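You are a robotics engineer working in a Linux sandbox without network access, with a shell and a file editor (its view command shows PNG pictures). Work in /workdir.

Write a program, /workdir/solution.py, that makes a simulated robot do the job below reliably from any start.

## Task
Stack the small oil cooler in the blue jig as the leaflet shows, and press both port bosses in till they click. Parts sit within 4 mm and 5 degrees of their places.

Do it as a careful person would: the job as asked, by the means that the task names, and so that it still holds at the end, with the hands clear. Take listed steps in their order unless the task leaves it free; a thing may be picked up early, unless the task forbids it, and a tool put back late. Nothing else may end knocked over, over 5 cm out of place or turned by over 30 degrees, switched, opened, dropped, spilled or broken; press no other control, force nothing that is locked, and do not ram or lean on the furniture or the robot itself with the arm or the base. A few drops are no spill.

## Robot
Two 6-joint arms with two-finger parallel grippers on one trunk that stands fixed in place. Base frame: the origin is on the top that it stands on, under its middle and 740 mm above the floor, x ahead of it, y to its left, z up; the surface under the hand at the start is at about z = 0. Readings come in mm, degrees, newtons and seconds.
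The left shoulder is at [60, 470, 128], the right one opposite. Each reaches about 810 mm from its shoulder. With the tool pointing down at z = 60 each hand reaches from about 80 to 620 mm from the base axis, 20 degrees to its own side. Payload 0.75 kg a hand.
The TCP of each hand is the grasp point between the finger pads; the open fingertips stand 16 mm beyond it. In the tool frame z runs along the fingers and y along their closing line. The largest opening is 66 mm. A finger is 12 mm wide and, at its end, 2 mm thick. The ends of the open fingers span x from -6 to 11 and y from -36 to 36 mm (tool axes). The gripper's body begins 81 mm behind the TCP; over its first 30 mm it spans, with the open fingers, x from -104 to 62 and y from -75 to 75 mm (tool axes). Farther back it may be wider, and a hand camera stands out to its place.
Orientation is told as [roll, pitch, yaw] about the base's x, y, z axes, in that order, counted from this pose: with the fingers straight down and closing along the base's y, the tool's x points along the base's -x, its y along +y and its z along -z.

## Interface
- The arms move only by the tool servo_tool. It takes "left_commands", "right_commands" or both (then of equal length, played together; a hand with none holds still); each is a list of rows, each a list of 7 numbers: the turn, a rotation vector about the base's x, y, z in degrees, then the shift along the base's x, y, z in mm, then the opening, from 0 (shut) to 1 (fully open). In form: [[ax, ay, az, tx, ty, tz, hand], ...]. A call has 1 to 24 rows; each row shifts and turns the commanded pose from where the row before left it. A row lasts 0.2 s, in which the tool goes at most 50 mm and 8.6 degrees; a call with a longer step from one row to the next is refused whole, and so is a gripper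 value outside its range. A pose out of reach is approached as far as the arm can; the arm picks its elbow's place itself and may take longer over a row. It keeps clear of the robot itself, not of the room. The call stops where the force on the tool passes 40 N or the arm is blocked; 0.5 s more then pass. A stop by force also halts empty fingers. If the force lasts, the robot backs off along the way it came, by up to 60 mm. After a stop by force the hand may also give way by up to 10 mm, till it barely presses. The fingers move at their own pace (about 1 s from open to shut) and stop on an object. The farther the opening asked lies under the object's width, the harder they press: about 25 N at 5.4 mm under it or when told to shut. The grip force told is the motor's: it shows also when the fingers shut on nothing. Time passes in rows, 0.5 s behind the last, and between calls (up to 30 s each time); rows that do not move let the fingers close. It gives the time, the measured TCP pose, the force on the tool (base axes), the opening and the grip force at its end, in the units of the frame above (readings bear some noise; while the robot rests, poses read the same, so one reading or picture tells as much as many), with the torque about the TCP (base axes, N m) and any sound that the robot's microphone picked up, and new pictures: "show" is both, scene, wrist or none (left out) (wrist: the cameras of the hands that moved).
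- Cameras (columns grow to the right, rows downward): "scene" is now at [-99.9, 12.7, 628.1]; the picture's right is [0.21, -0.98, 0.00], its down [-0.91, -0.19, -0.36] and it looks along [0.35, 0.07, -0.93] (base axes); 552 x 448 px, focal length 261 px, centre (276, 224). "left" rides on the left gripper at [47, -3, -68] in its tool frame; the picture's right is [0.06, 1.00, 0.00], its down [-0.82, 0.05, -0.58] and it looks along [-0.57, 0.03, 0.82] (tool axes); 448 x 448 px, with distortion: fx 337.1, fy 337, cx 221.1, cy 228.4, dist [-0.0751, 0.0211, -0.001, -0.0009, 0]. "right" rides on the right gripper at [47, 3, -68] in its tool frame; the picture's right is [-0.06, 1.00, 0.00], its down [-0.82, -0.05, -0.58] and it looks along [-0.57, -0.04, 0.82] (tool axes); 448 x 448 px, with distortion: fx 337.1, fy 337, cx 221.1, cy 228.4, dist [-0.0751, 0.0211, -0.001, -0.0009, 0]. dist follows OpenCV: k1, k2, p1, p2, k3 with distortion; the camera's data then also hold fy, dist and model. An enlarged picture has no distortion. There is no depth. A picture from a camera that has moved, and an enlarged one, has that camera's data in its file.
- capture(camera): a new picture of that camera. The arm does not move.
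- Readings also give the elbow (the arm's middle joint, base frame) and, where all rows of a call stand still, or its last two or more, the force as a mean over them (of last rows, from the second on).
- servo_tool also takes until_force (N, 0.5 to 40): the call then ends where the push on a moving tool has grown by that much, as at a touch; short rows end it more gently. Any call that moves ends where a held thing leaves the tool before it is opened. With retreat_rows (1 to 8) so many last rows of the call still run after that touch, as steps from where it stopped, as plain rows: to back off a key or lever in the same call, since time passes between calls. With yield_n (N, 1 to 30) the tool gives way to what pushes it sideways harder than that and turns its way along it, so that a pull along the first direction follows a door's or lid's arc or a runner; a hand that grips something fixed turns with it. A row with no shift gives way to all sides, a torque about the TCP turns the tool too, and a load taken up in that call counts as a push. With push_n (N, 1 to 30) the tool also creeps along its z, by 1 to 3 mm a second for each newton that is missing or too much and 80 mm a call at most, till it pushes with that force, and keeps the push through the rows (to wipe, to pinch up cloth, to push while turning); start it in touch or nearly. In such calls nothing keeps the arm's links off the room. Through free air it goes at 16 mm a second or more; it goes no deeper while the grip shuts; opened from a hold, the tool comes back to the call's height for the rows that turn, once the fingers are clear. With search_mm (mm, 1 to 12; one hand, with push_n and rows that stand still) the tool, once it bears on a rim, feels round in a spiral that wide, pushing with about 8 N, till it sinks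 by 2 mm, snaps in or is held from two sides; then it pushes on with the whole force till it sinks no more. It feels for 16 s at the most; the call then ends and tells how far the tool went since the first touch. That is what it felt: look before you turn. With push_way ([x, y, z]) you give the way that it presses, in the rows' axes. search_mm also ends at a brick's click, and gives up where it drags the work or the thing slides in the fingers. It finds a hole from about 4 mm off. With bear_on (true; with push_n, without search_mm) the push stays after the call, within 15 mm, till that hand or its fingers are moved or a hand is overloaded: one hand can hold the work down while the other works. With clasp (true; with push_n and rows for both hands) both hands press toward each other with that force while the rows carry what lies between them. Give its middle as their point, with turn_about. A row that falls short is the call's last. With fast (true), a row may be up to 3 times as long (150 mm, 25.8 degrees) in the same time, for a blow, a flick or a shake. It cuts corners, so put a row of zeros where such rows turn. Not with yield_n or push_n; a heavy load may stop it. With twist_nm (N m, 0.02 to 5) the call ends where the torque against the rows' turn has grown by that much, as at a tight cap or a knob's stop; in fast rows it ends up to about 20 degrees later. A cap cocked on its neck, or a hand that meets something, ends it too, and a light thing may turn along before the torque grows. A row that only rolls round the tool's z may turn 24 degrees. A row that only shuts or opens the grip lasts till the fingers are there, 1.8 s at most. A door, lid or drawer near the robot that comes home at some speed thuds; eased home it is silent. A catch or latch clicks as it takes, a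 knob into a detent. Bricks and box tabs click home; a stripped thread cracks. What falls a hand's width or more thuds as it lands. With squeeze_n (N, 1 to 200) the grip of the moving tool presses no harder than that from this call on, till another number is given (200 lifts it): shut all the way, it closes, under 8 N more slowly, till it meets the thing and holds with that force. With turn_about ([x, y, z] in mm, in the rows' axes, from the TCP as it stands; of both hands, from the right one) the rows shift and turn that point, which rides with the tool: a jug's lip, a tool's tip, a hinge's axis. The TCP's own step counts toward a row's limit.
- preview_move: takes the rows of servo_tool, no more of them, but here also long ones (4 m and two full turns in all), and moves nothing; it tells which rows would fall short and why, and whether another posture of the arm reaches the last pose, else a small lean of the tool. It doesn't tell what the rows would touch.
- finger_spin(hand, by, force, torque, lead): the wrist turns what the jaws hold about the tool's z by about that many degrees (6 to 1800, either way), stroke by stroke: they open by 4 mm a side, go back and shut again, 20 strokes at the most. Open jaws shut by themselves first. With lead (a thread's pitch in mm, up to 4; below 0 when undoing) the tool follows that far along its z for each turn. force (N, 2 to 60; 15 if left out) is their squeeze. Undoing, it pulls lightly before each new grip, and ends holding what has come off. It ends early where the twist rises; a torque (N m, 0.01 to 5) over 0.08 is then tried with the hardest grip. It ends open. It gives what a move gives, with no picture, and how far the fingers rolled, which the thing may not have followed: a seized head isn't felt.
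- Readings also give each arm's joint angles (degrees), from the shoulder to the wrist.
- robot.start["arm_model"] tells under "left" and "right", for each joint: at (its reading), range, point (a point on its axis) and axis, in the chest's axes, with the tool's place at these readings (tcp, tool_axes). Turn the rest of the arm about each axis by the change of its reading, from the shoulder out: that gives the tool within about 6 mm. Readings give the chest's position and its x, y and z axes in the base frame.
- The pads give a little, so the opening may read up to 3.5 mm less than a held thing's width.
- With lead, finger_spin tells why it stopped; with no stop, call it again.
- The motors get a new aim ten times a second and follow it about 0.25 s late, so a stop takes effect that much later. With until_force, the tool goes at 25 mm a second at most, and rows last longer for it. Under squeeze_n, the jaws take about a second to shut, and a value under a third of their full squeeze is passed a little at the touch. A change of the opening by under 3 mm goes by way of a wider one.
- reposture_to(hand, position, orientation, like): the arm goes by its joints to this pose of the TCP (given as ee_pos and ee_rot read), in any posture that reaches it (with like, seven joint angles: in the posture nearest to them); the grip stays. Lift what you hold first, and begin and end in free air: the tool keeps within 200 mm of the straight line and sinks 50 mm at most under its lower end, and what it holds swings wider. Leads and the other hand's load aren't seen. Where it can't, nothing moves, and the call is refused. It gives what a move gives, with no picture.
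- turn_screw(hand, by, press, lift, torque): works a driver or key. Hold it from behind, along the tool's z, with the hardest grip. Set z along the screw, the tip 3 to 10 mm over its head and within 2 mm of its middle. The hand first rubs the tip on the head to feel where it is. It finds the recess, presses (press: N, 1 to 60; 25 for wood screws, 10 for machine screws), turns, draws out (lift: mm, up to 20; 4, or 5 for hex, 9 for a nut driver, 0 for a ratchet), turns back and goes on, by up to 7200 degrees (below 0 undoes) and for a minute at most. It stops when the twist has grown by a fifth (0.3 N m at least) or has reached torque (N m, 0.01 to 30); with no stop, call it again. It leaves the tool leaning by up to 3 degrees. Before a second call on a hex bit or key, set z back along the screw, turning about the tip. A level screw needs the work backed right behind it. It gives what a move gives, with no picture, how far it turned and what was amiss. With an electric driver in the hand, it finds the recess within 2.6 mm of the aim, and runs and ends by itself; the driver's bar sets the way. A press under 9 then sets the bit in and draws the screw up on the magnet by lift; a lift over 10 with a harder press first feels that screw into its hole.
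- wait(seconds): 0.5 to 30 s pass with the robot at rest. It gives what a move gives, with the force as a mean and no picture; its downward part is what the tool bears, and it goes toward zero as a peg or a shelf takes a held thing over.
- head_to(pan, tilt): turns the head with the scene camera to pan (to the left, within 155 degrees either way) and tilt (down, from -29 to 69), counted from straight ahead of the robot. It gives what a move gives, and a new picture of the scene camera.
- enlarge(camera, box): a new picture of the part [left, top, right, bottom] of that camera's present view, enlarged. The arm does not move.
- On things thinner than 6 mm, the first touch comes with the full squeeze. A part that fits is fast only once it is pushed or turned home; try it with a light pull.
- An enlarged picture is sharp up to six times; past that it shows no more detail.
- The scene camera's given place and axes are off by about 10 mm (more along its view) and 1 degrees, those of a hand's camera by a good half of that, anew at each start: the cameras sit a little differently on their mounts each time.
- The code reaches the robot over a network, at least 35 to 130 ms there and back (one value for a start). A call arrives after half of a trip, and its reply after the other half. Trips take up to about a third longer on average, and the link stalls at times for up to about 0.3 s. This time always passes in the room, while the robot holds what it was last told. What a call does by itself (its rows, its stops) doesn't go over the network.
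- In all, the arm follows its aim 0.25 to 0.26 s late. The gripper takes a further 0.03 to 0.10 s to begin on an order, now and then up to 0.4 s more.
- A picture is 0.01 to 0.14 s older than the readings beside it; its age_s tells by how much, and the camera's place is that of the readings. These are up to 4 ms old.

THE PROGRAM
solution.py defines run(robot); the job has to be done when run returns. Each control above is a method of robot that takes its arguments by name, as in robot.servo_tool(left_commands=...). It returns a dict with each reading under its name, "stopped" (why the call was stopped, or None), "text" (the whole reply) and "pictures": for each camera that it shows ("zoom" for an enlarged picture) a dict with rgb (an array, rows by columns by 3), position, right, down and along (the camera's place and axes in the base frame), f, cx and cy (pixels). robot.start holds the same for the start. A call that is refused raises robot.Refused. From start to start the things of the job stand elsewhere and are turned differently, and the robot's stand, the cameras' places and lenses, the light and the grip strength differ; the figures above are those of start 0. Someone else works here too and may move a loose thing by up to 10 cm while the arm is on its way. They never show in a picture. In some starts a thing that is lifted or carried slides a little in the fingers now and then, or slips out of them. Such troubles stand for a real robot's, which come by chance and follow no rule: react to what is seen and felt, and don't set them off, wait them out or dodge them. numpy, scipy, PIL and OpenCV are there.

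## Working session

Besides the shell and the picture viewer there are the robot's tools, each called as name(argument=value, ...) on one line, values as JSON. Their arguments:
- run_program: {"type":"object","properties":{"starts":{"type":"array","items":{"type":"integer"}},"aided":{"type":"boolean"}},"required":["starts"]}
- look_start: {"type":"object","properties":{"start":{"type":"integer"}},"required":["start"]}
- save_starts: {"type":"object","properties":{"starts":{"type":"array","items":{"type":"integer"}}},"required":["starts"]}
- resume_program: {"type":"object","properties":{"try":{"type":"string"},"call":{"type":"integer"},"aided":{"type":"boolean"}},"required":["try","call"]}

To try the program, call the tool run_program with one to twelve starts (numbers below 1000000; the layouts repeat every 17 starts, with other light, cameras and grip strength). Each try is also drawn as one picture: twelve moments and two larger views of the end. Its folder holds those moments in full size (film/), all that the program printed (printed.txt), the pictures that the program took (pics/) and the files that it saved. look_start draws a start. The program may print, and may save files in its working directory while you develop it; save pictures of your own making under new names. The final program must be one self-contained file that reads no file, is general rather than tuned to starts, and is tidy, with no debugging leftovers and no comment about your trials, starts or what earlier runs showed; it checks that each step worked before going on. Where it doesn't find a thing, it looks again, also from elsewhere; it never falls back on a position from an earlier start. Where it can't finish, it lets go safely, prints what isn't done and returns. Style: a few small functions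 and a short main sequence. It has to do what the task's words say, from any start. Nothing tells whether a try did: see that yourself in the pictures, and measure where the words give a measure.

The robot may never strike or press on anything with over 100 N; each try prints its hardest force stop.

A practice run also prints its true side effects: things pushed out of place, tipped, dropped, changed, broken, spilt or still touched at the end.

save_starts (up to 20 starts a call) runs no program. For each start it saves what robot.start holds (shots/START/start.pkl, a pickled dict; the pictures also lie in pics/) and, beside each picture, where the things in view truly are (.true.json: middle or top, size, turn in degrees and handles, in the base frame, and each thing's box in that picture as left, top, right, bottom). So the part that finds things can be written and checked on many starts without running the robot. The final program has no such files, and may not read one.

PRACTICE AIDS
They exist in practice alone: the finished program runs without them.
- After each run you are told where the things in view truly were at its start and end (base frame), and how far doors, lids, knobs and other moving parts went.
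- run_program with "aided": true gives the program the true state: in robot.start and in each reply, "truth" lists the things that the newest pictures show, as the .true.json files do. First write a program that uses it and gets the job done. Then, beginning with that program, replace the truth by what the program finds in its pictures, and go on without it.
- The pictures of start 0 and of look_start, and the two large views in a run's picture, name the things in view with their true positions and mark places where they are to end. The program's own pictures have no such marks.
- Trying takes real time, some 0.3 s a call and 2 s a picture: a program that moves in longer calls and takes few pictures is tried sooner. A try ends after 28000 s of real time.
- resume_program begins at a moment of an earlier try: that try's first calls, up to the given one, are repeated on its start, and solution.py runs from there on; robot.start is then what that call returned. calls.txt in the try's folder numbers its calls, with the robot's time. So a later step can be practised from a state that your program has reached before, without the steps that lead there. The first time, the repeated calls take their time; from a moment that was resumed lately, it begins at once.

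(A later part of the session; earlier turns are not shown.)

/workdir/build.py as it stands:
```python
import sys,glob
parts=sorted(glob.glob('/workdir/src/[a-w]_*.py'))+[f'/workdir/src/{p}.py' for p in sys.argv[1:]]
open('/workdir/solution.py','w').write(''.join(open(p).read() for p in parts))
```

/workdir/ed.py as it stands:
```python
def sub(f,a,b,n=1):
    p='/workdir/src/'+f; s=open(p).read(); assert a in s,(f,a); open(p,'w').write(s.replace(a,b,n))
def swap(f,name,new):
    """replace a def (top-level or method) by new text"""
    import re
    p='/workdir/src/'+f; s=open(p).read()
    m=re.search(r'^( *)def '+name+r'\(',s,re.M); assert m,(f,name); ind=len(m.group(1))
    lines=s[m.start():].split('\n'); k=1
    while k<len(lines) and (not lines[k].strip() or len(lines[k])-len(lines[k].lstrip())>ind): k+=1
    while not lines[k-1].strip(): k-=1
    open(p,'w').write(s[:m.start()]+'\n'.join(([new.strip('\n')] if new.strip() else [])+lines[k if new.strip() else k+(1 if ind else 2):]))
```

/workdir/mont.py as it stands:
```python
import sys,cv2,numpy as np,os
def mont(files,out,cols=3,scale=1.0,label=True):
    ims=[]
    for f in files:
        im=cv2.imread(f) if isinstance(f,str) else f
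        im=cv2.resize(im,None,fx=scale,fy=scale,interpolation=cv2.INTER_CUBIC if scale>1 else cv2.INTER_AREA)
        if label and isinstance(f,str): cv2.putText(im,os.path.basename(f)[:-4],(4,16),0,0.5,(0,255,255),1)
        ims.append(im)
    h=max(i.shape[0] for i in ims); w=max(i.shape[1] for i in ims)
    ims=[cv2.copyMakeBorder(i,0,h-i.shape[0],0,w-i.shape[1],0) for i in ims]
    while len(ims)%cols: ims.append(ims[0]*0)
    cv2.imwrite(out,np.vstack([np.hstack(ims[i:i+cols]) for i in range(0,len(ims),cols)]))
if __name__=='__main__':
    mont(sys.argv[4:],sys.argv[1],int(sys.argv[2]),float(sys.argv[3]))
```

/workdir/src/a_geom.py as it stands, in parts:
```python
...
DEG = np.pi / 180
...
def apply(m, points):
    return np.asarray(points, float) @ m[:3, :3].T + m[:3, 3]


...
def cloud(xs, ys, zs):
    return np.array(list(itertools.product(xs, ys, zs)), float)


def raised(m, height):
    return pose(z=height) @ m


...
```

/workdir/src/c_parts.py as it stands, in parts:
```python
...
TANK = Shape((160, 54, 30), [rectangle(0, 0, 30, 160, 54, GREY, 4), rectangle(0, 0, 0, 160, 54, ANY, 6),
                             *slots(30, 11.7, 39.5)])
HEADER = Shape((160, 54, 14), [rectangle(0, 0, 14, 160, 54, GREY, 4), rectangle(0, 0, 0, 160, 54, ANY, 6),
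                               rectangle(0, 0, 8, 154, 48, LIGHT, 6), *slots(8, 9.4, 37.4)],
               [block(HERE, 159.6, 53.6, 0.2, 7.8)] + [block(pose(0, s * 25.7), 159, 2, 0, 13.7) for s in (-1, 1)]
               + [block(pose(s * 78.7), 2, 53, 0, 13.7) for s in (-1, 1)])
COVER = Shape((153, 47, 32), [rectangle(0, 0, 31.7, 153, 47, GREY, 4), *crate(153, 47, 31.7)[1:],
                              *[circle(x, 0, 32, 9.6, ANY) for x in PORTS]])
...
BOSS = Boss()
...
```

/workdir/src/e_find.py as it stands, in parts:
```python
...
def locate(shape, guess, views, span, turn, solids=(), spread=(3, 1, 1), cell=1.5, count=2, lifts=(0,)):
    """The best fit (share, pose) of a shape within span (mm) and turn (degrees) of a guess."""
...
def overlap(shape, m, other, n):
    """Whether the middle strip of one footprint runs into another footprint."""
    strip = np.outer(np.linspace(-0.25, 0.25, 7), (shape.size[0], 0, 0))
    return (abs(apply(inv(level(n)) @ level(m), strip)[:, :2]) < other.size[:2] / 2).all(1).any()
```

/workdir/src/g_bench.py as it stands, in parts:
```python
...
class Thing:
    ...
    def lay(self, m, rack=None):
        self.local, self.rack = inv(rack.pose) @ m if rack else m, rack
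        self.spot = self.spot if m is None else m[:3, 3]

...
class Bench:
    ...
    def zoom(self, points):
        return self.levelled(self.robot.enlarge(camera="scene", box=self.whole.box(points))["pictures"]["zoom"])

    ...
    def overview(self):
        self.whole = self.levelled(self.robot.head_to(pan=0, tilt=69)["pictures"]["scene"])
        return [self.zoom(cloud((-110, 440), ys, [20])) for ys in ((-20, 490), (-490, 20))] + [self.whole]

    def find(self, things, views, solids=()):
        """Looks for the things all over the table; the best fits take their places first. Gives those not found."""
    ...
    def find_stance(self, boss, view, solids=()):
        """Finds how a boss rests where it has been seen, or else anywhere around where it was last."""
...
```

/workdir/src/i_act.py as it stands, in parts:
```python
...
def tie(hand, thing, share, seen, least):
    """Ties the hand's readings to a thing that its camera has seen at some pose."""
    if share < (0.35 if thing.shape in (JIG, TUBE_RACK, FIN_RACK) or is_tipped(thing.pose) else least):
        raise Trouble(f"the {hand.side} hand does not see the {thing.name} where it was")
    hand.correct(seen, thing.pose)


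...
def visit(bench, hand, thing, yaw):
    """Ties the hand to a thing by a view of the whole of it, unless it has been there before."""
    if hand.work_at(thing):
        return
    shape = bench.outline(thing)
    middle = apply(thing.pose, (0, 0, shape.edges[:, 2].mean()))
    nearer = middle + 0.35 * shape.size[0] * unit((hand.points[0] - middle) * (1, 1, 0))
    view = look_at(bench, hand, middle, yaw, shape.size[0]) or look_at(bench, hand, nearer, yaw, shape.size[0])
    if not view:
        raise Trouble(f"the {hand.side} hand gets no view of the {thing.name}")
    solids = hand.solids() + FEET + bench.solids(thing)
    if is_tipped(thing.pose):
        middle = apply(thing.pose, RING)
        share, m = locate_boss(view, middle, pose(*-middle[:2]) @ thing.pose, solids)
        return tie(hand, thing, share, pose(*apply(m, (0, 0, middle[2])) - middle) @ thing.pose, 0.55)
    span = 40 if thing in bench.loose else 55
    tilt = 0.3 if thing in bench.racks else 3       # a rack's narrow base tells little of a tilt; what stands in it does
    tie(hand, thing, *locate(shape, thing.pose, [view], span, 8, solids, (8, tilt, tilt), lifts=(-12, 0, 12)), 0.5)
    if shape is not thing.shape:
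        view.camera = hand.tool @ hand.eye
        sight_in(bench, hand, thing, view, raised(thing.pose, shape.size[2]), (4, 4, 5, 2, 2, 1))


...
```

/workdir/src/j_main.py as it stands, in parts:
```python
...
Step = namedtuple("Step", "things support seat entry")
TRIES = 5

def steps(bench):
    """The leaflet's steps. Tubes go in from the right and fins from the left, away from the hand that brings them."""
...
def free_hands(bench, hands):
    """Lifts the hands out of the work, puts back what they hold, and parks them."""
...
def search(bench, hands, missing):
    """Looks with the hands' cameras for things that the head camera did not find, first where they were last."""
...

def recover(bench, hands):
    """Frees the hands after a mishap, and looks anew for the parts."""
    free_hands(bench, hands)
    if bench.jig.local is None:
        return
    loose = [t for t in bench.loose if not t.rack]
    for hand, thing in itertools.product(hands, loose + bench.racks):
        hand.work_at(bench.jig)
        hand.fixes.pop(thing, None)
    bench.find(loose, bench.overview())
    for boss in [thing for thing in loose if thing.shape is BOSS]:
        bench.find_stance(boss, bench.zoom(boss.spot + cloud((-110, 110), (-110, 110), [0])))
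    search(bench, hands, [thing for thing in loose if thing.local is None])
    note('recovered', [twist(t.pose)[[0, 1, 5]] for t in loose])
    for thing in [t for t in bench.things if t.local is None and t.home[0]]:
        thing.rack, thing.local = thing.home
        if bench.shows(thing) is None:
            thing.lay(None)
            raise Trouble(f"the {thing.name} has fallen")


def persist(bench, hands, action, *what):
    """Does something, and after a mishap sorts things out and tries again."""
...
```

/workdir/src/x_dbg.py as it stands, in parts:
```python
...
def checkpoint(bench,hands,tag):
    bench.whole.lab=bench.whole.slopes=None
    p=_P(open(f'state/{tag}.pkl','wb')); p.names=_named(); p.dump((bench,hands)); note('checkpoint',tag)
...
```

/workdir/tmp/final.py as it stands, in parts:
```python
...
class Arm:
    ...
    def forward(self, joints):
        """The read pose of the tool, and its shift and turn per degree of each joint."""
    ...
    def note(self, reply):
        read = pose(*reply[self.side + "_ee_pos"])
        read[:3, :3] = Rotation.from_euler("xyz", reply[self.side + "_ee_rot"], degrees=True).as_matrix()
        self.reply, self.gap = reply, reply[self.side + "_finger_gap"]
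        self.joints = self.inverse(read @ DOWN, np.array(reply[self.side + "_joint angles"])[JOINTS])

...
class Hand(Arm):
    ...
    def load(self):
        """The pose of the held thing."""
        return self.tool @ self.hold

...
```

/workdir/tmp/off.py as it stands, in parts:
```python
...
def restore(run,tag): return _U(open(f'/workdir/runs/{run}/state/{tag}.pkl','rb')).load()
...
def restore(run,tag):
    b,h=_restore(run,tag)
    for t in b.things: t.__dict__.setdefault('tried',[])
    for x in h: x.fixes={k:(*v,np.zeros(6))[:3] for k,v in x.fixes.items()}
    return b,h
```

```bash
cd /workdir && rm -rf src_old11 && cp -r src src_old11 && grep -n "def raised" -A3 src/a_geom.py && cat > tmp/e.py <<'E'
from ed import *
sub('i_act.py','''    tie(hand, thing, *locate(shape, thing.pose, [view], span, 8, solids, (8, tilt, tilt), lifts=(-12, 0, 12)), 0.5)
''','''    share, seen = locate(shape, thing.pose, [view], span, 8, solids, (8, tilt, tilt), lifts=(-12, 0, 12))
    if shape in (TANK, HEADER, COVER) and share > 0.65 and seen[2, 2] < np.cos(6 * DEG):      # it lies propped on something
        thing.lay(raised(seen, -apply(seen, shape.corners)[:, 2].min()))
    tie(hand, thing, share, seen, 0.5)
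''')
sub('j_main.py','''def recover(bench, hands):''','''def find_again(bench, loose):
    """Looks anew for the loose parts with the head camera; a boss that another part now covers is left where it was."""
    bosses = {thing: thing.local for thing in loose if thing.shape is BOSS}
    bench.find(loose, bench.overview())
    others = [thing for thing in loose if thing not in bosses and thing.local is not None]
    for boss, before in bosses.items():
        if before is not None and any(overlap(BOSS, before, other.shape, other.pose) for other in others):
            boss.lay(before)
        else:
            bench.find_stance(boss, bench.zoom(boss.spot + cloud((-110, 110), (-110, 110), [0])))


def recover(bench, hands):''')
sub('j_main.py','''    bench.find(loose, bench.overview())
    for boss in [thing for thing in loose if thing.shape is BOSS]:
        bench.find_stance(boss, bench.zoom(boss.spot + cloud((-110, 110), (-110, 110), [0])))
    search(''','''    find_again(bench, loose)
    search(''')
sub('j_main.py','TRIES = 5','TRIES = 6')
E
PYTHONPATH=. python3 tmp/e.py && grep -n "find_again" -A3 src/j_main.py | head -30; sed -n '612,662p' runs/047_start126/calls.txt | cut -c1-110 | head -5; grep -n "left the tool" runs/047_start126/calls.txt | cut -c1-200; cat explib.py | head -60
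```

```text
60:def raised(m, height):
61-    return pose(z=height) @ m
62-
63-
163:def find_again(bench, loose):
164-    """Looks anew for the loose parts with the head camera; a boss that another part now covers is left where it was."""
165-    bosses = {thing: thing.local for thing in loose if thing.shape is BOSS}
166-    bench.find(loose, bench.overview())
--
184:    find_again(bench, loose)
185-    search(bench, hands, [thing for thing in loose if thing.local is None])
186-    note('recovered', [twist(t.pose)[[0, 1, 5]] for t in loose])
187-    for thing in [t for t in bench.things if t.local is None and t.home[0]]:
612 855.8 s preview_move
613 859.8 s servo_tool
614 859.8 s enlarge
615 860.9 s preview_move
616 860.9 s preview_move
import numpy as np, json, pickle, time
from scipy.spatial.transform import Rotation as Rot
R0=np.diag([-1.,1,-1])
def rpy(r,p,y): return Rot.from_euler('xyz',[r,p,y],degrees=True).as_matrix()@R0
class Log:
    def __init__(s,robot):
        s.robot=robot; s.log=[('start',{},s.strip(robot.start))]; s.last=robot.start; s.Refused=robot.Refused; s.start=robot.start
    def strip(s,r):
        r=dict(r)
        if 'pictures' in r: r['pictures']={c:{k:v for k,v in p.items() if k!='rgb'} for c,p in r['pictures'].items()}
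        return r
    def __getattr__(s,name):
        def f(**kw):
            t=time.time()
            r=getattr(s.robot,name)(**kw)
            q=s.strip(r); q['real']=time.time()-t
            s.log.append((name,kw,q))
            if 'left_ee_pos' in r: s.last=r
            for l in r.get('text','').split('\n'):
                if 'note' in s.__dict__ and any(w in l for w in ('leant','heard','stopped in','out of reach, app')): s.note('!!',l[:200])
            return r
        return f
    def save(s): pickle.dump(s.log,open('log.pkl','wb'))
class Arm:
    def __init__(s,rb,side):
        s.rb=rb; s.side=side; s.p,s.R=s.read(); s.g=1
    def read(s):
        r=s.rb.last
        return np.array(r[s.side+'_ee_pos']), rpy(*r[s.side+'_ee_rot'])
    def go(s,p=None,R=None,g=None,step=30,hold=1,**kw):
        p=s.p if p is None else np.array(p,float); R=s.R if R is None else R; g=s.g if g is None else g
        d=p-s.p; w=Rot.from_matrix(R@s.R.T).as_rotvec(degrees=True)
        n=int(max(1,np.ceil(np.linalg.norm(d)/step),np.ceil(np.linalg.norm(w)/8)))
        rows=[[*map(float,w/n),*map(float,d/n),g]]*n+[[0,0,0,0,0,0,g]]*hold
        for i in range(0,len(rows),24):
            r=s.rb.servo_tool(**{s.side+'_commands':rows[i:i+24]},**kw)
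            if r['stopped']: print('STOP',r['stopped']); break
        s.p,s.R,s.g=p,R,g
        return r
    def show(s,tag=''):
        p,R=s.read(); r=s.rb.last
        print(tag,s.side,'cmd',s.p.round(1),'err',(p-s.p).round(1),Rot.from_matrix(R@s.R.T).as_rotvec(degrees=True).round(1),'F',r[s.side+'_wrist_force'],'q',r[s.side+'_joint angles'],'gap',r[s.side+'_finger_gap'])
```

```bash
cd /workdir && cat > src/x_r126.py <<'E'

def run(robot):
    bench, hands = restore('047_start126', 16)
    for hand in hands:
        hand.note(robot.start)
        hand.aim = hand.forward(hand.joints)[0]
    hands[1].parked = False
    bench.header.lay(None)
    recover(bench, hands)
    for i, step in enumerate(steps(bench)):
        if i >= 16:
            checkpoint(bench, hands, i)
            persist(bench, hands, fit_in, step)
    free_hands(bench, hands)
    note('ALL DONE')
E
python3 build.py x_r126 x_dbg && sed -n '655,659p' runs/047_start126/calls.txt
```

```text
655 923.3 s enlarge
656 923.7 s preview_move
657 926.7 s servo_tool
658 928.2 s servo_tool
659 930.2 s servo_tool
```

resume_program(try="047_start126", call=657)

```text
start 126: the program ran to its end; ended at 1231 s after 213 calls; force stops 0; side effects: none; picture: runs/048_start126/film.png
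truly, at the start (base frame, mm): lower tank middle [16.0, 249.0, 15.0], turned -105.0 degrees; flat tube middle [241.0, 416.0, 64.0], turned -85.0 degrees; flat tube middle [244.0, 386.0, 64.0], turned -85.0 degrees; flat tube middle [247.0, 356.0, 64.0], turned -85.0 degrees; flat tube middle [250.0, 326.0, 64.0], turned -85.0 degrees; flat tube middle [252.0, 296.0, 64.0], turned -85.0 degrees; flat tube middle [255.0, 266.0, 64.0], turned -85.0 degrees; side plate middle [239.0, 442.0, 64.0], turned -85.0 degrees; side plate middle [258.0, 235.0, 64.0], turned -85.0 degrees; fin strip middle [299.0, -74.0, 46.0], turned -98.0 degrees; fin strip middle [294.0, -103.0, 46.0], turned -98.0 degrees; fin strip middle [290.0, -133.0, 46.0], turned -98.0 degrees; fin strip middle [286.0, -163.0, 46.0], turned -98.0 degrees; fin strip middle [282.0, -192.0, 46.0], turned -98.0 degrees; fin strip middle [277.0, -222.0, 46.0], turned -98.0 degrees; fin strip middle [273.0, -252.0, 46.0], turned -98.0 degrees
truly, at the end (base frame, mm): lower tank middle [170.0, 49.0, 25.0], turned -90.0 degrees; flat tube middle [169.0, 97.0, 76.0], turned -90.0 degrees; flat tube middle [169.0, 78.0, 76.0], turned -90.0 degrees; flat tube middle [169.0, 59.0, 76.0], turned -90.0 degrees; flat tube middle [169.0, 40.0, 76.0], turned -90.0 degrees; flat tube middle [170.0, 21.0, 76.0], turned -90.0 degrees; flat tube middle [170.0, 2.0, 76.0], turned -90.0 degrees; side plate middle [169.0, 114.0, 76.0], turned -90.0 degrees; side plate middle [170.0, -15.0, 76.0], turned -90.0 degrees; fin strip middle [169.0, 107.0, 80.0], turned -90.0 degrees; fin strip middle [170.0, 69.0, 80.0], turned -90.0 degrees; fin strip middle [170.0, 49.0, 80.0], turned -90.0 degrees; fin strip middle [169.0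, 30.0, 80.0], turned -90.0 degrees; fin strip middle [169.0, 11.0, 80.0], turned -90.0 degrees; fin strip middle [169.0, -7.0, 80.0], turned -90.0 degrees; fin strip middle [169.0, 87.0, 80.0], turned 90.0 degrees
```

```bash
cd /workdir && grep -v scan runs/048_start126/log.txt | cut -c1-170 | grep -v "see_held\|fit_group\|hover"; cat tmp/ends.py | head -30
```

```text
8 stances [83. 60. 46. 52.]
8 recovered [array([ 141.3, -176.9,  116.5]), array([  31.6, -164.7,  122.4]), array([324.2, 142. ,  -0.1]), array([ 130.6, -124.5,   80. ])]
8 checkpoint 16
10 == header plate right 10.0 [0. 0. 9.] 0 180 152.0
15   fit001 visit 0.88 [-5.8 -2.6 11.2 -0.5  9.1  0.6] 
23 gripped t 961.3 gap 53.5 F [0.4, 0.8, 1.0] fix [-2.5  1.6 -1. ] [-0.  -0.1  2.6] 
24 lifted t 963.9 gap 53.5 F [1.1, 1.3, -2.4] fix [-2.5  1.6 -1. ] [-0.  -0.1  2.6] 
28 over t 971.0 gap 53.5 F [-1.2, -5.3, -3.8] err [-1.7 -1.6  2.7  2.   1.7  0.2] fix [-0.7  1.3 -1.3] [ 0.3 -0.5  2.6] 
32   fit007 measure 0.74 [-1.3  1.2 -0.2 -0.4 -0.2 -0. ] [0.3 0.8 1.4 0.8 0.9 0.5]
32 first t 972.9 gap 53.5 F [2.7, 10.2, 0.8] err [-1.1  3.7  2.6  0.6  0.7 -0. ] fix [-3.5 -0.9 -1.6] [-0.1 -0.8  2.6] 
39   fit010 measure 0.77 [ 0.  -0.3  0.4 -0.1 -0.  -0. ] [0.2 0.5 0.9 0.6 0.5 0.3]
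40 lowered 0 t 983.6 gap 53.5 F [0.6, -0.4, -1.7] err [-0.9  0.9  0.1 -0.   0.1  0.4] fix [-3.6 -1.  -1.1] [-0.2 -0.9  2.6] 
41 lowered -2 t 985.0 gap 53.5 F [-0.8, -7.0, -3.2] err [-1.   0.5 -1.2  0.1  0.1  0.3] fix [-3.6 -1.  -1.1] [-0.2 -0.9  2.6] 
46   fit011 shows 0.86 [-1.4  1.2 -0.  -0.2 -0.   0.1] [0.2 0.3 0.5 0.4 0.7 0.4]
46 header plate placed 1 [-1.4  1.2 -0.  -0.2 -0.   0.1]
46 checkpoint 17
48 == upper tank right 10.0 [ 0.  0. 18.] 0 0 152.0
53   fit012 visit 0.88 [ 1.1  0.7  1.1 -0.3 -0.4  0.1] 
62 gripped t 1015.1 gap 46.3 F [-0.5, 0.6, 0.4] fix [-4.1 -3.7 -0.5] [-0.2 -1.4  2.9] 
63 !! stopped in row 10 (right hand): the held thing left the tool; the commanded pose is now the measured one
63 !! trouble the right arm did not get there: stopped in row 10 (right hand): the held thing left the tool; the commanded pose is now the measured one
72 stances [83. 60. 46. 52.]
73 stances [87. 76. 40. 48.]
73 recovered [array([  23.7, -160.9,  126.2]), array([324.2, 142. ,  -0.1]), array([ 115.5, -115.5,    2.1])]
75 == upper tank right 0.0 [-18.   0.  18.] 0 0 152.0
80   fit014 visit 0.89 [ 0.4 -1.6  0.8 -1.  -0.1  0.1] 
87 gripped t 1053.2 gap 46.4 F [-0.1, 0.0, -1.0] fix [-1.4 -0.1 -0.5] [ 0.5 -0.3  2.6] 
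88 !! stopped in row 10 (right hand): the held thing left the tool; the commanded pose is now the measured one
88 !! trouble the right arm did not get there: stopped in row 10 (right hand): the held thing left the tool; the commanded pose is now the measured one
97 stances [82. 60. 45. 51.]
98 stances [87. 76. 41. 48.]
98 recovered [array([  33.8, -165.4,  110.3]), array([324.2, 142. ,   0. ]), array([ 115.5, -115.5,    2.2])]
102 == upper tank right -10.0 [-18.   0.  18.] 0 180 152.0
107   fit016 visit 0.92 [ 0.7 -1.   0.3 -0.6 -0.5  0. ] 
114 gripped t 1091.4 gap 46.1 F [0.2, -1.0, 0.4] fix [-2.6  0.6 -0.9] [ 0.2 -0.3  2.6] 
115 lifted t 1094.0 gap 46.1 F [0.2, 0.5, -2.9] fix [-2.6  0.6 -0.9] [ 0.2 -0.3  2.6] 
120 over t 1106.2 gap 46.1 F [0.7, 1.4, -1.0] err [-4.6 -0.6 -2.3  1.3 -0.   0. ] fix [-3.6 -1.  -1.1] [-0.2 -0.9  2.6] 
125   fit022 measure 0.83 [-0.8 -0.3  1.4  0.2  0.4 -0.2] [0.5 1.  1.6 0.9 1.  0.6]
125 first t 1109.1 gap 46.1 F [1.5, 7.4, -1.0] err [-1.7 -1.   1.   0.3  0.6 -0.4] fix [-4.8 -1.7  0.1] [-0.3 -1.3  2.8] 
128   fit026 measure 0.88 [ 0.1 -0.   0.2  0.   0.1 -0. ] [0.3 0.6 0.9 0.6 0.5 0.3]
129 lowered -8 t 1114.8 gap 46.1 F [0.0, -5.9, 4.2] err [-1.4  0.4  0.   0.2  0.9  0.1] fix [-5.  -2.2  0.3] [-0.3 -1.4  2.8] 
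130 lowered -2 t 1116.7 gap 46.1 F [-2.0, -8.3, -4.5] err [0.7 0.1 1.7 0.1 0.3 0.3] fix [-5.  -2.2  0.3] [-0.3 -1.4  2.8] 
135   fit028 shows 0.86 [-0.   0.4  0.1  0.1  0.2  0.3] [0.4 0.4 0.5 0.5 0.8 0.5]
135 upper tank placed 1 [-0.   0.4  0.1  0.1  0.2  0.3]
135 checkpoint 18
137 == boss 1 left 0.0 [ 0.  0. 17.] 0 20 177.99902921633395
144   fit029 visit 0.9 [-6.5 -1.7 11.7  0.4  0.   0. ] 
151 gripped t 1149.5 gap 25.5 F [-1.2, 0.3, 1.7] fix [-1.4 -6.5 -5.7] [-1.8  0.6  0. ] 
152 lifted t 1152.1 gap 25.5 F [3.1, -0.9, -1.5] fix [-1.4 -6.5 -5.7] [-1.8  0.6  0. ] 
155 over t 1156.5 gap 25.2 F [-0.4, 2.6, -2.0] err [ 0.3  1.7 -1.5  0.7 -0.3  0.7] fix [-5.3 -2.5 -1. ] [-2.1  0.3  0. ] 
159 first t 1158.4 gap 25.2 F [-1.5, 3.8, -2.5] err [24.1 -2.5 -0.1 -0.2  0.2  0.3] fix [-5.4 -4.9 -0.1] [-2.   0.6  0.5] 
166 lowered 2.5 t 1166.5 gap 25.2 F [-0.9, 3.0, -1.3] err [ 1.  -0.2  4.3  0.  -0.3  0. ] fix [-5.3 -4.9 -0.1] [-2.   0.6  0.5] 
167 !! heard: snap
167 lowered 0 t 1167.9 gap 25.2 F [-0.1, -1.4, 2.7] err [ 0.9 -0.1  2.2 -0.1 -0.3  0. ] fix [-5.3 -4.9 -0.1] [-2.   0.6  0.5] snap
173   fit037 shows 0.88 [ 0.5  0.2  0.   0.  -0.   0. ] [0.4 0.5 0.5 0.5 0.9 1. ]
173 boss 1 placed 1 [ 0.5  0.2  0.   0.  -0.   0. ]
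173 checkpoint 19
175 == boss 2 left 10.0 [ 0.  0. 17.] 0 40 195.99902921633395
179   fit038 visit 0.91 [-4.6  3.8 11.2  0.2 -0.4 -0. ] 
188 gripped t 1197.2 gap 25.3 F [-0.1, -6.7, 2.9] fix [-6.4 -9.4 -5. ] [-1.9  1.3  0.6] snap
189 lifted t 1199.8 gap 25.3 F [0.1, 0.9, -2.1] fix [-6.4 -9.4 -5. ] [-1.9  1.3  0.6] snap
192 over t 1204.7 gap 25.3 F [2.5, -9.0, 3.1] err [ 1.  -0.3 -6.6  0.5  0.4 -0.1] fix [-5.3 -4.9 -0.1] [-2.   0.6  0.5] 
197 first t 1208.2 gap 25.3 F [-0.7, 5.2, -3.4] err [20.9 -0.7  3.9 -0.2 -0.2  0.4] fix [-6.8 -4.3  0.7] [-1.9  0.6  0.7] 
202 lowered 2.5 t 1213.9 gap 25.3 F [0.1, -1.1, -1.3] err [-0.8 -0.1  4.  -0.2 -0.1  0. ] fix [-6.7 -4.   0.5] [-1.9  0.6  0.7] 
203 !! heard: snap
203 lowered 0 t 1215.3 gap 25.3 F [0.9, -2.8, 4.7] err [ 0.9  0.1  2.6 -0.2 -0.3  0. ] fix [-6.7 -4.   0.5] [-1.9  0.6  0.7] snap
209   fit046 shows 0.89 [ 0.4 -0.3  0.   0.  -0.1  0. ] [0.5 0.4 0.5 0.5 0.9 1. ]
209 boss 2 placed 1 [ 0.4 -0.3  0.   0.  -0.1  0. ]
213 ALL DONE
213 cpu 31
"""Last boss check and last overview crop of every try of a run."""
import sys,glob,json,cv2,numpy as np,os
sys.path.insert(0,'/workdir')
from mont import mont
ims=[]
for d in sorted(glob.glob(f'/workdir/runs/{sys.argv[1]}_start*'),key=lambda d:int(d.split('start')[-1])):
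    fs=sorted(glob.glob(d+'/pics/*.png'),key=lambda f:int(os.path.basename(f).split('_')[0]))
    zs=[f for f in fs if f.endswith('zoom.png')]
    a=cv2.imread(zs[-1]); 
    cv2.putText(a,d.split('start')[-1]+' '+os.path.basename(zs[-1])[:3],(4,30),0,1,(0,255,255),2)
    ims.append(a)
mont(ims,'/workdir/tmp/a.png',4,0.6)
```

View /workdir/runs/048_start126/film.png

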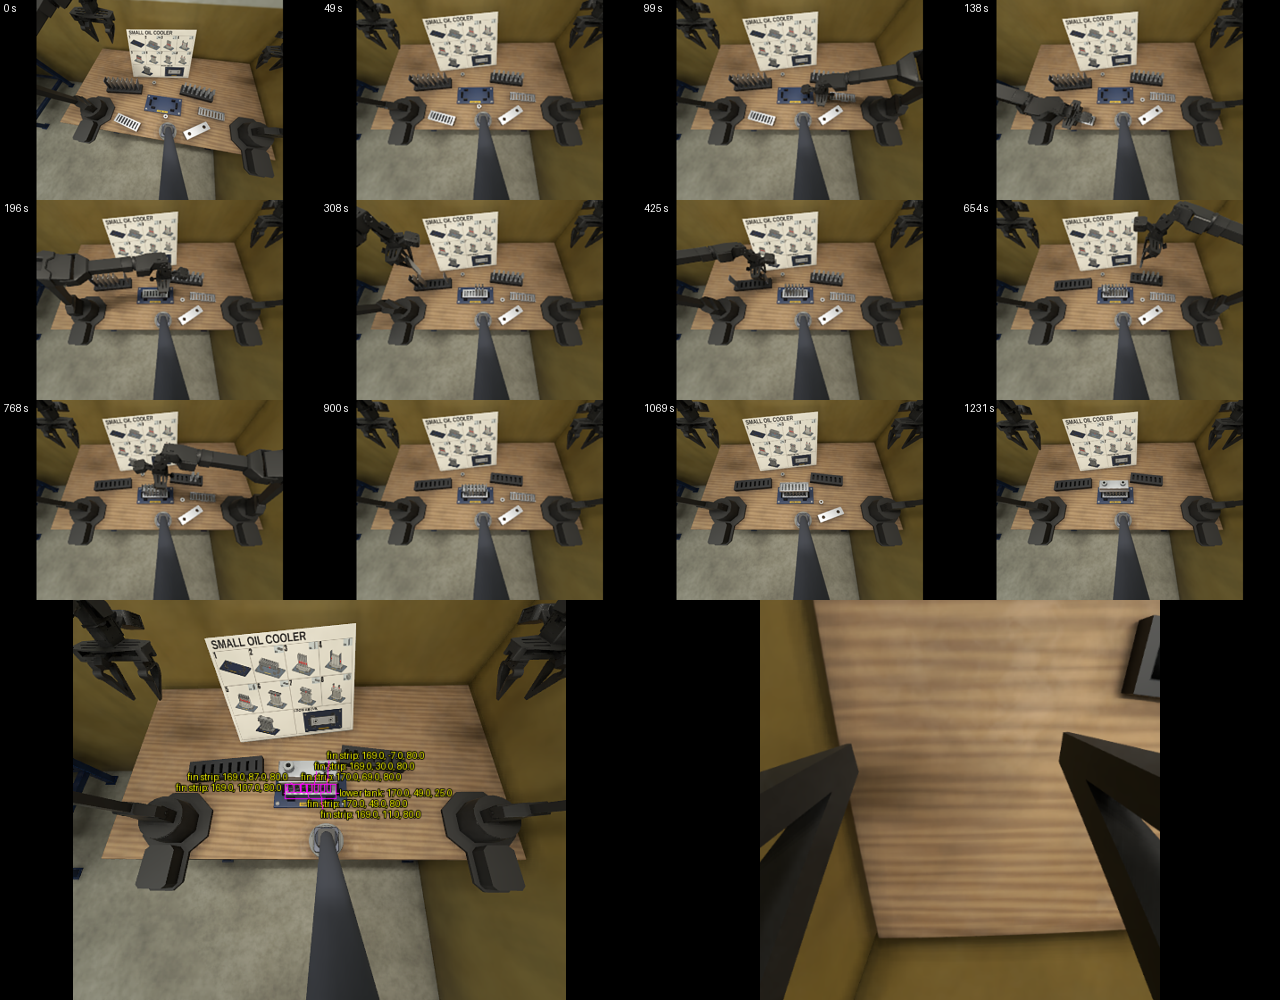

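```bash
cd /workdir && python3 - <<'E'
import pickle,glob,re,numpy as np
out=[]
for d in sorted(glob.glob('runs/04[2-7]_start*'))+['runs/039_start53','runs/036_start38','runs/033_start17']:
    try: L=pickle.load(open(d+'/log.pkl','rb'))
    except Exception as e: continue
    g={'left':[],'right':[]}
    for n,kw,r in L:
        for s in g:
            if s+'_grip_force' in r and r[s+'_grip_force']>3: g[s].append(r[s+'_grip_force'])
    slips=sum('held thing left' in (r.get('stopped') or '') for n,kw,r in L)
    if g['left'] and g['right']: out.append((round(float(np.median(g['left'])),1),round(float(np.median(g['right'])),1),slips,d[5:]))
out.sort(key=lambda o:min(o[:2]))
for o in out: print(o, end='; ')
print()
L=pickle.load(open('runs/048_start126/log.pkl','rb'))
for i in (22,23,24,61,62,63,86,87,88,113,114,115):
    n,kw,r=L[i]
    print(i,n,len(kw.get('right_commands',[])),r.get('time'),r.get('right_finger_gap'),r.get('right_grip_force'),r.get('right_ee_pos'),r.get('stopped'), r.get('heard'))
print(np.round(L[63][1]['right_commands'],1))
print(L[63][2]['text'][:600])
E
```

```text
(27.8, 3.5, 0, '044_start98'); (21.0, 20.9, 0, '042_start85'); (20.9, 21.0, 0, '042_start87'); (21.0, 20.9, 0, '042_start92'); (20.9, 20.9, 0, '046_start113'); (20.9, 21.1, 0, '046_start117'); (22.0, 21.9, 1, '033_start17'); (22.0, 22.0, 0, '042_start82'); (22.0, 22.0, 0, '042_start93'); (22.0, 22.0, 0, '044_start102'); (22.0, 22.0, 0, '044_start94'); (23.0, 23.0, 0, '044_start97'); (23.0, 23.0, 0, '047_start118'); (23.0, 23.0, 0, '047_start128'); (24.0, 23.9, 0, '046_start107'); (23.9, 24.0, 1, '036_start38'); (24.9, 25.0, 0, '042_start83'); (25.0, 24.9, 0, '042_start89'); (25.0, 24.9, 0, '047_start123'); (26.0, 25.9, 0, '046_start112'); (30.0, 29.9, 0, '042_start86'); (30.0, 29.9, 0, '044_start105');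 (29.9, 30.0, 0, '046_start116'); (29.9, 29.9, 0, '047_start125'); (30.9, 31.0, 0, '046_start108'); (32.0, 31.9, 0, '044_start96'); (32.0, 31.9, 0, '046_start106'); (32.0, 31.9, 0, '047_start127'); (32.9, 32.9, 0, '042_start84'); (33.0, 32.9, 0, '042_start88'); (32.9, 33.0, 0, '042_start90'); (32.9, 33.0, 0, '042_start91'); (32.9, 33.0, 0, '044_start101'); (32.9, 33.0, 0, '044_start103'); (33.0, 32.9, 0, '044_start95'); (32.9, 33.0, 0, '044_start99'); (32.9, 32.9, 0, '046_start110'); (33.0, 32.9, 0, '046_start111'); (33.0, 32.9, 1, '046_start114'); (32.9, 33.0, 0, '046_start115'); (32.9, 32.9, 0, '047_start119'); (32.9, 32.9, 0, '047_start120'); (32.9, 33.0, 0, '047_start124'); (32.9, 32.9, 2, '047_start126'); (32.9, 33.0, 0, '047_start129'); (33.0, 33.0, 0, '044_start100'); (33.0, 33.0, 0, '044_start104'); (33.0, 33.0, 0, '046_start109'); (33.0, 33.0, 0, '047_start121'); (33.0, 33.0, 0, '047_start122'); (33.0, 33.0, 1, '039_start53'); 
22 servo_tool 4 959.7 66.1 0.1 [141.2, -178.4, 32.7] None None
23 servo_tool 1 961.3 53.5 32.4 [140.9, -178.3, 32.7] None None
24 servo_tool 10 963.9 53.5 33.0 [140.4, -175.3, 100.3] None None
61 servo_tool 4 1013.4 65.8 0.1 [36.0, -166.7, 30.1] None None
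62 servo_tool 1 1015.1 46.3 32.6 [36.3, -166.7, 30.3] None None
63 servo_tool 10 1017.8 0.0 25.7 [30.4, -155.2, 99.6] stopped in row 10 (right hand): the held thing left the tool; the commanded pose is now the measured one None
86 servo_tool 8 1051.6 65.1 0.0 [36.3, -174.4, 29.6] None None
87 servo_tool 1 1053.2 46.4 32.7 [36.3, -174.4, 29.6] None None
88 servo_tool 10 1056.0 0.0 25.2 [34.8, -174.4, 99.5] stopped in row 10 (right hand): the held thing left the tool; the commanded pose is now the measured one None
113 servo_tool 8 1089.8 66.2 0.0 [41.7, -179.0, 29.0] None None
114 servo_tool 1 1091.4 46.1 32.9 [41.8, -178.9, 29.1] None None
115 servo_tool 10 1094.0 46.1 32.7 [38.1, -167.7, 96.3] None None
[[ 1.7  0.2  0.1 -0.9  4.3  8.9  0. ]
 [-0.   0.   0.  -0.1 -0.3  9.4  0. ]
 [-0.   0.   0.  -0.1 -0.3  9.4  0. ]
 [-0.   0.   0.  -0.1 -0.3  9.4  0. ]
 [-0.   0.  -0.1 -3.7  4.  18.8  0. ]
 [-0.   0.   0.1 -2.   2.8 12.1  0. ]
 [-0.   0.   0.  -0.8  0.9  4.7  0. ]
 [-0.   0.   0.  -0.3  0.4  1.9  0. ]
 [ 0.   0.   0.   0.   0.   0.   0. ]
 [-0.9 -0.2  0.1  0.8 -1.1 -5.6  0. ]]
time: 1017.8
left_ee_pos: [330.4, 450.0, 267.1]
left_ee_rot: [-2.0, 13.5, -0.6]
left_wrist_force: [0.4, 0.1, 0.6]
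left_torque: [-0.03, 0.0, 0.0]
left_finger_gap: 65.8
left_grip_force: 0.0
left_joint angles: [2.4, -7.7, 0.0, 92.4, 2.5, 108.7, 2.6]
left_elbow: [78.1, 469.8, 432.0]
right_ee_pos: [30.4, -155.2, 99.6]
right_ee_rot: [-0.7, -10.2, -54.8]
right_wrist_force: [-0.7, 1.1, -0.2]
right_torque: [-0.04, 0.01, -0.03]
right_finger_gap: 0.0
right_grip_force: 25.7
right_joint angles: [97.9, 3.4, 0.0, 111.8, -4.1, 74.3, 154.2]
right_elbow: [49.4, -394.0, 424.5]
right joints allow a turn about the
```

```bash
cd /workdir && python3 build.py x_dbg
```

```text
(no output)
```

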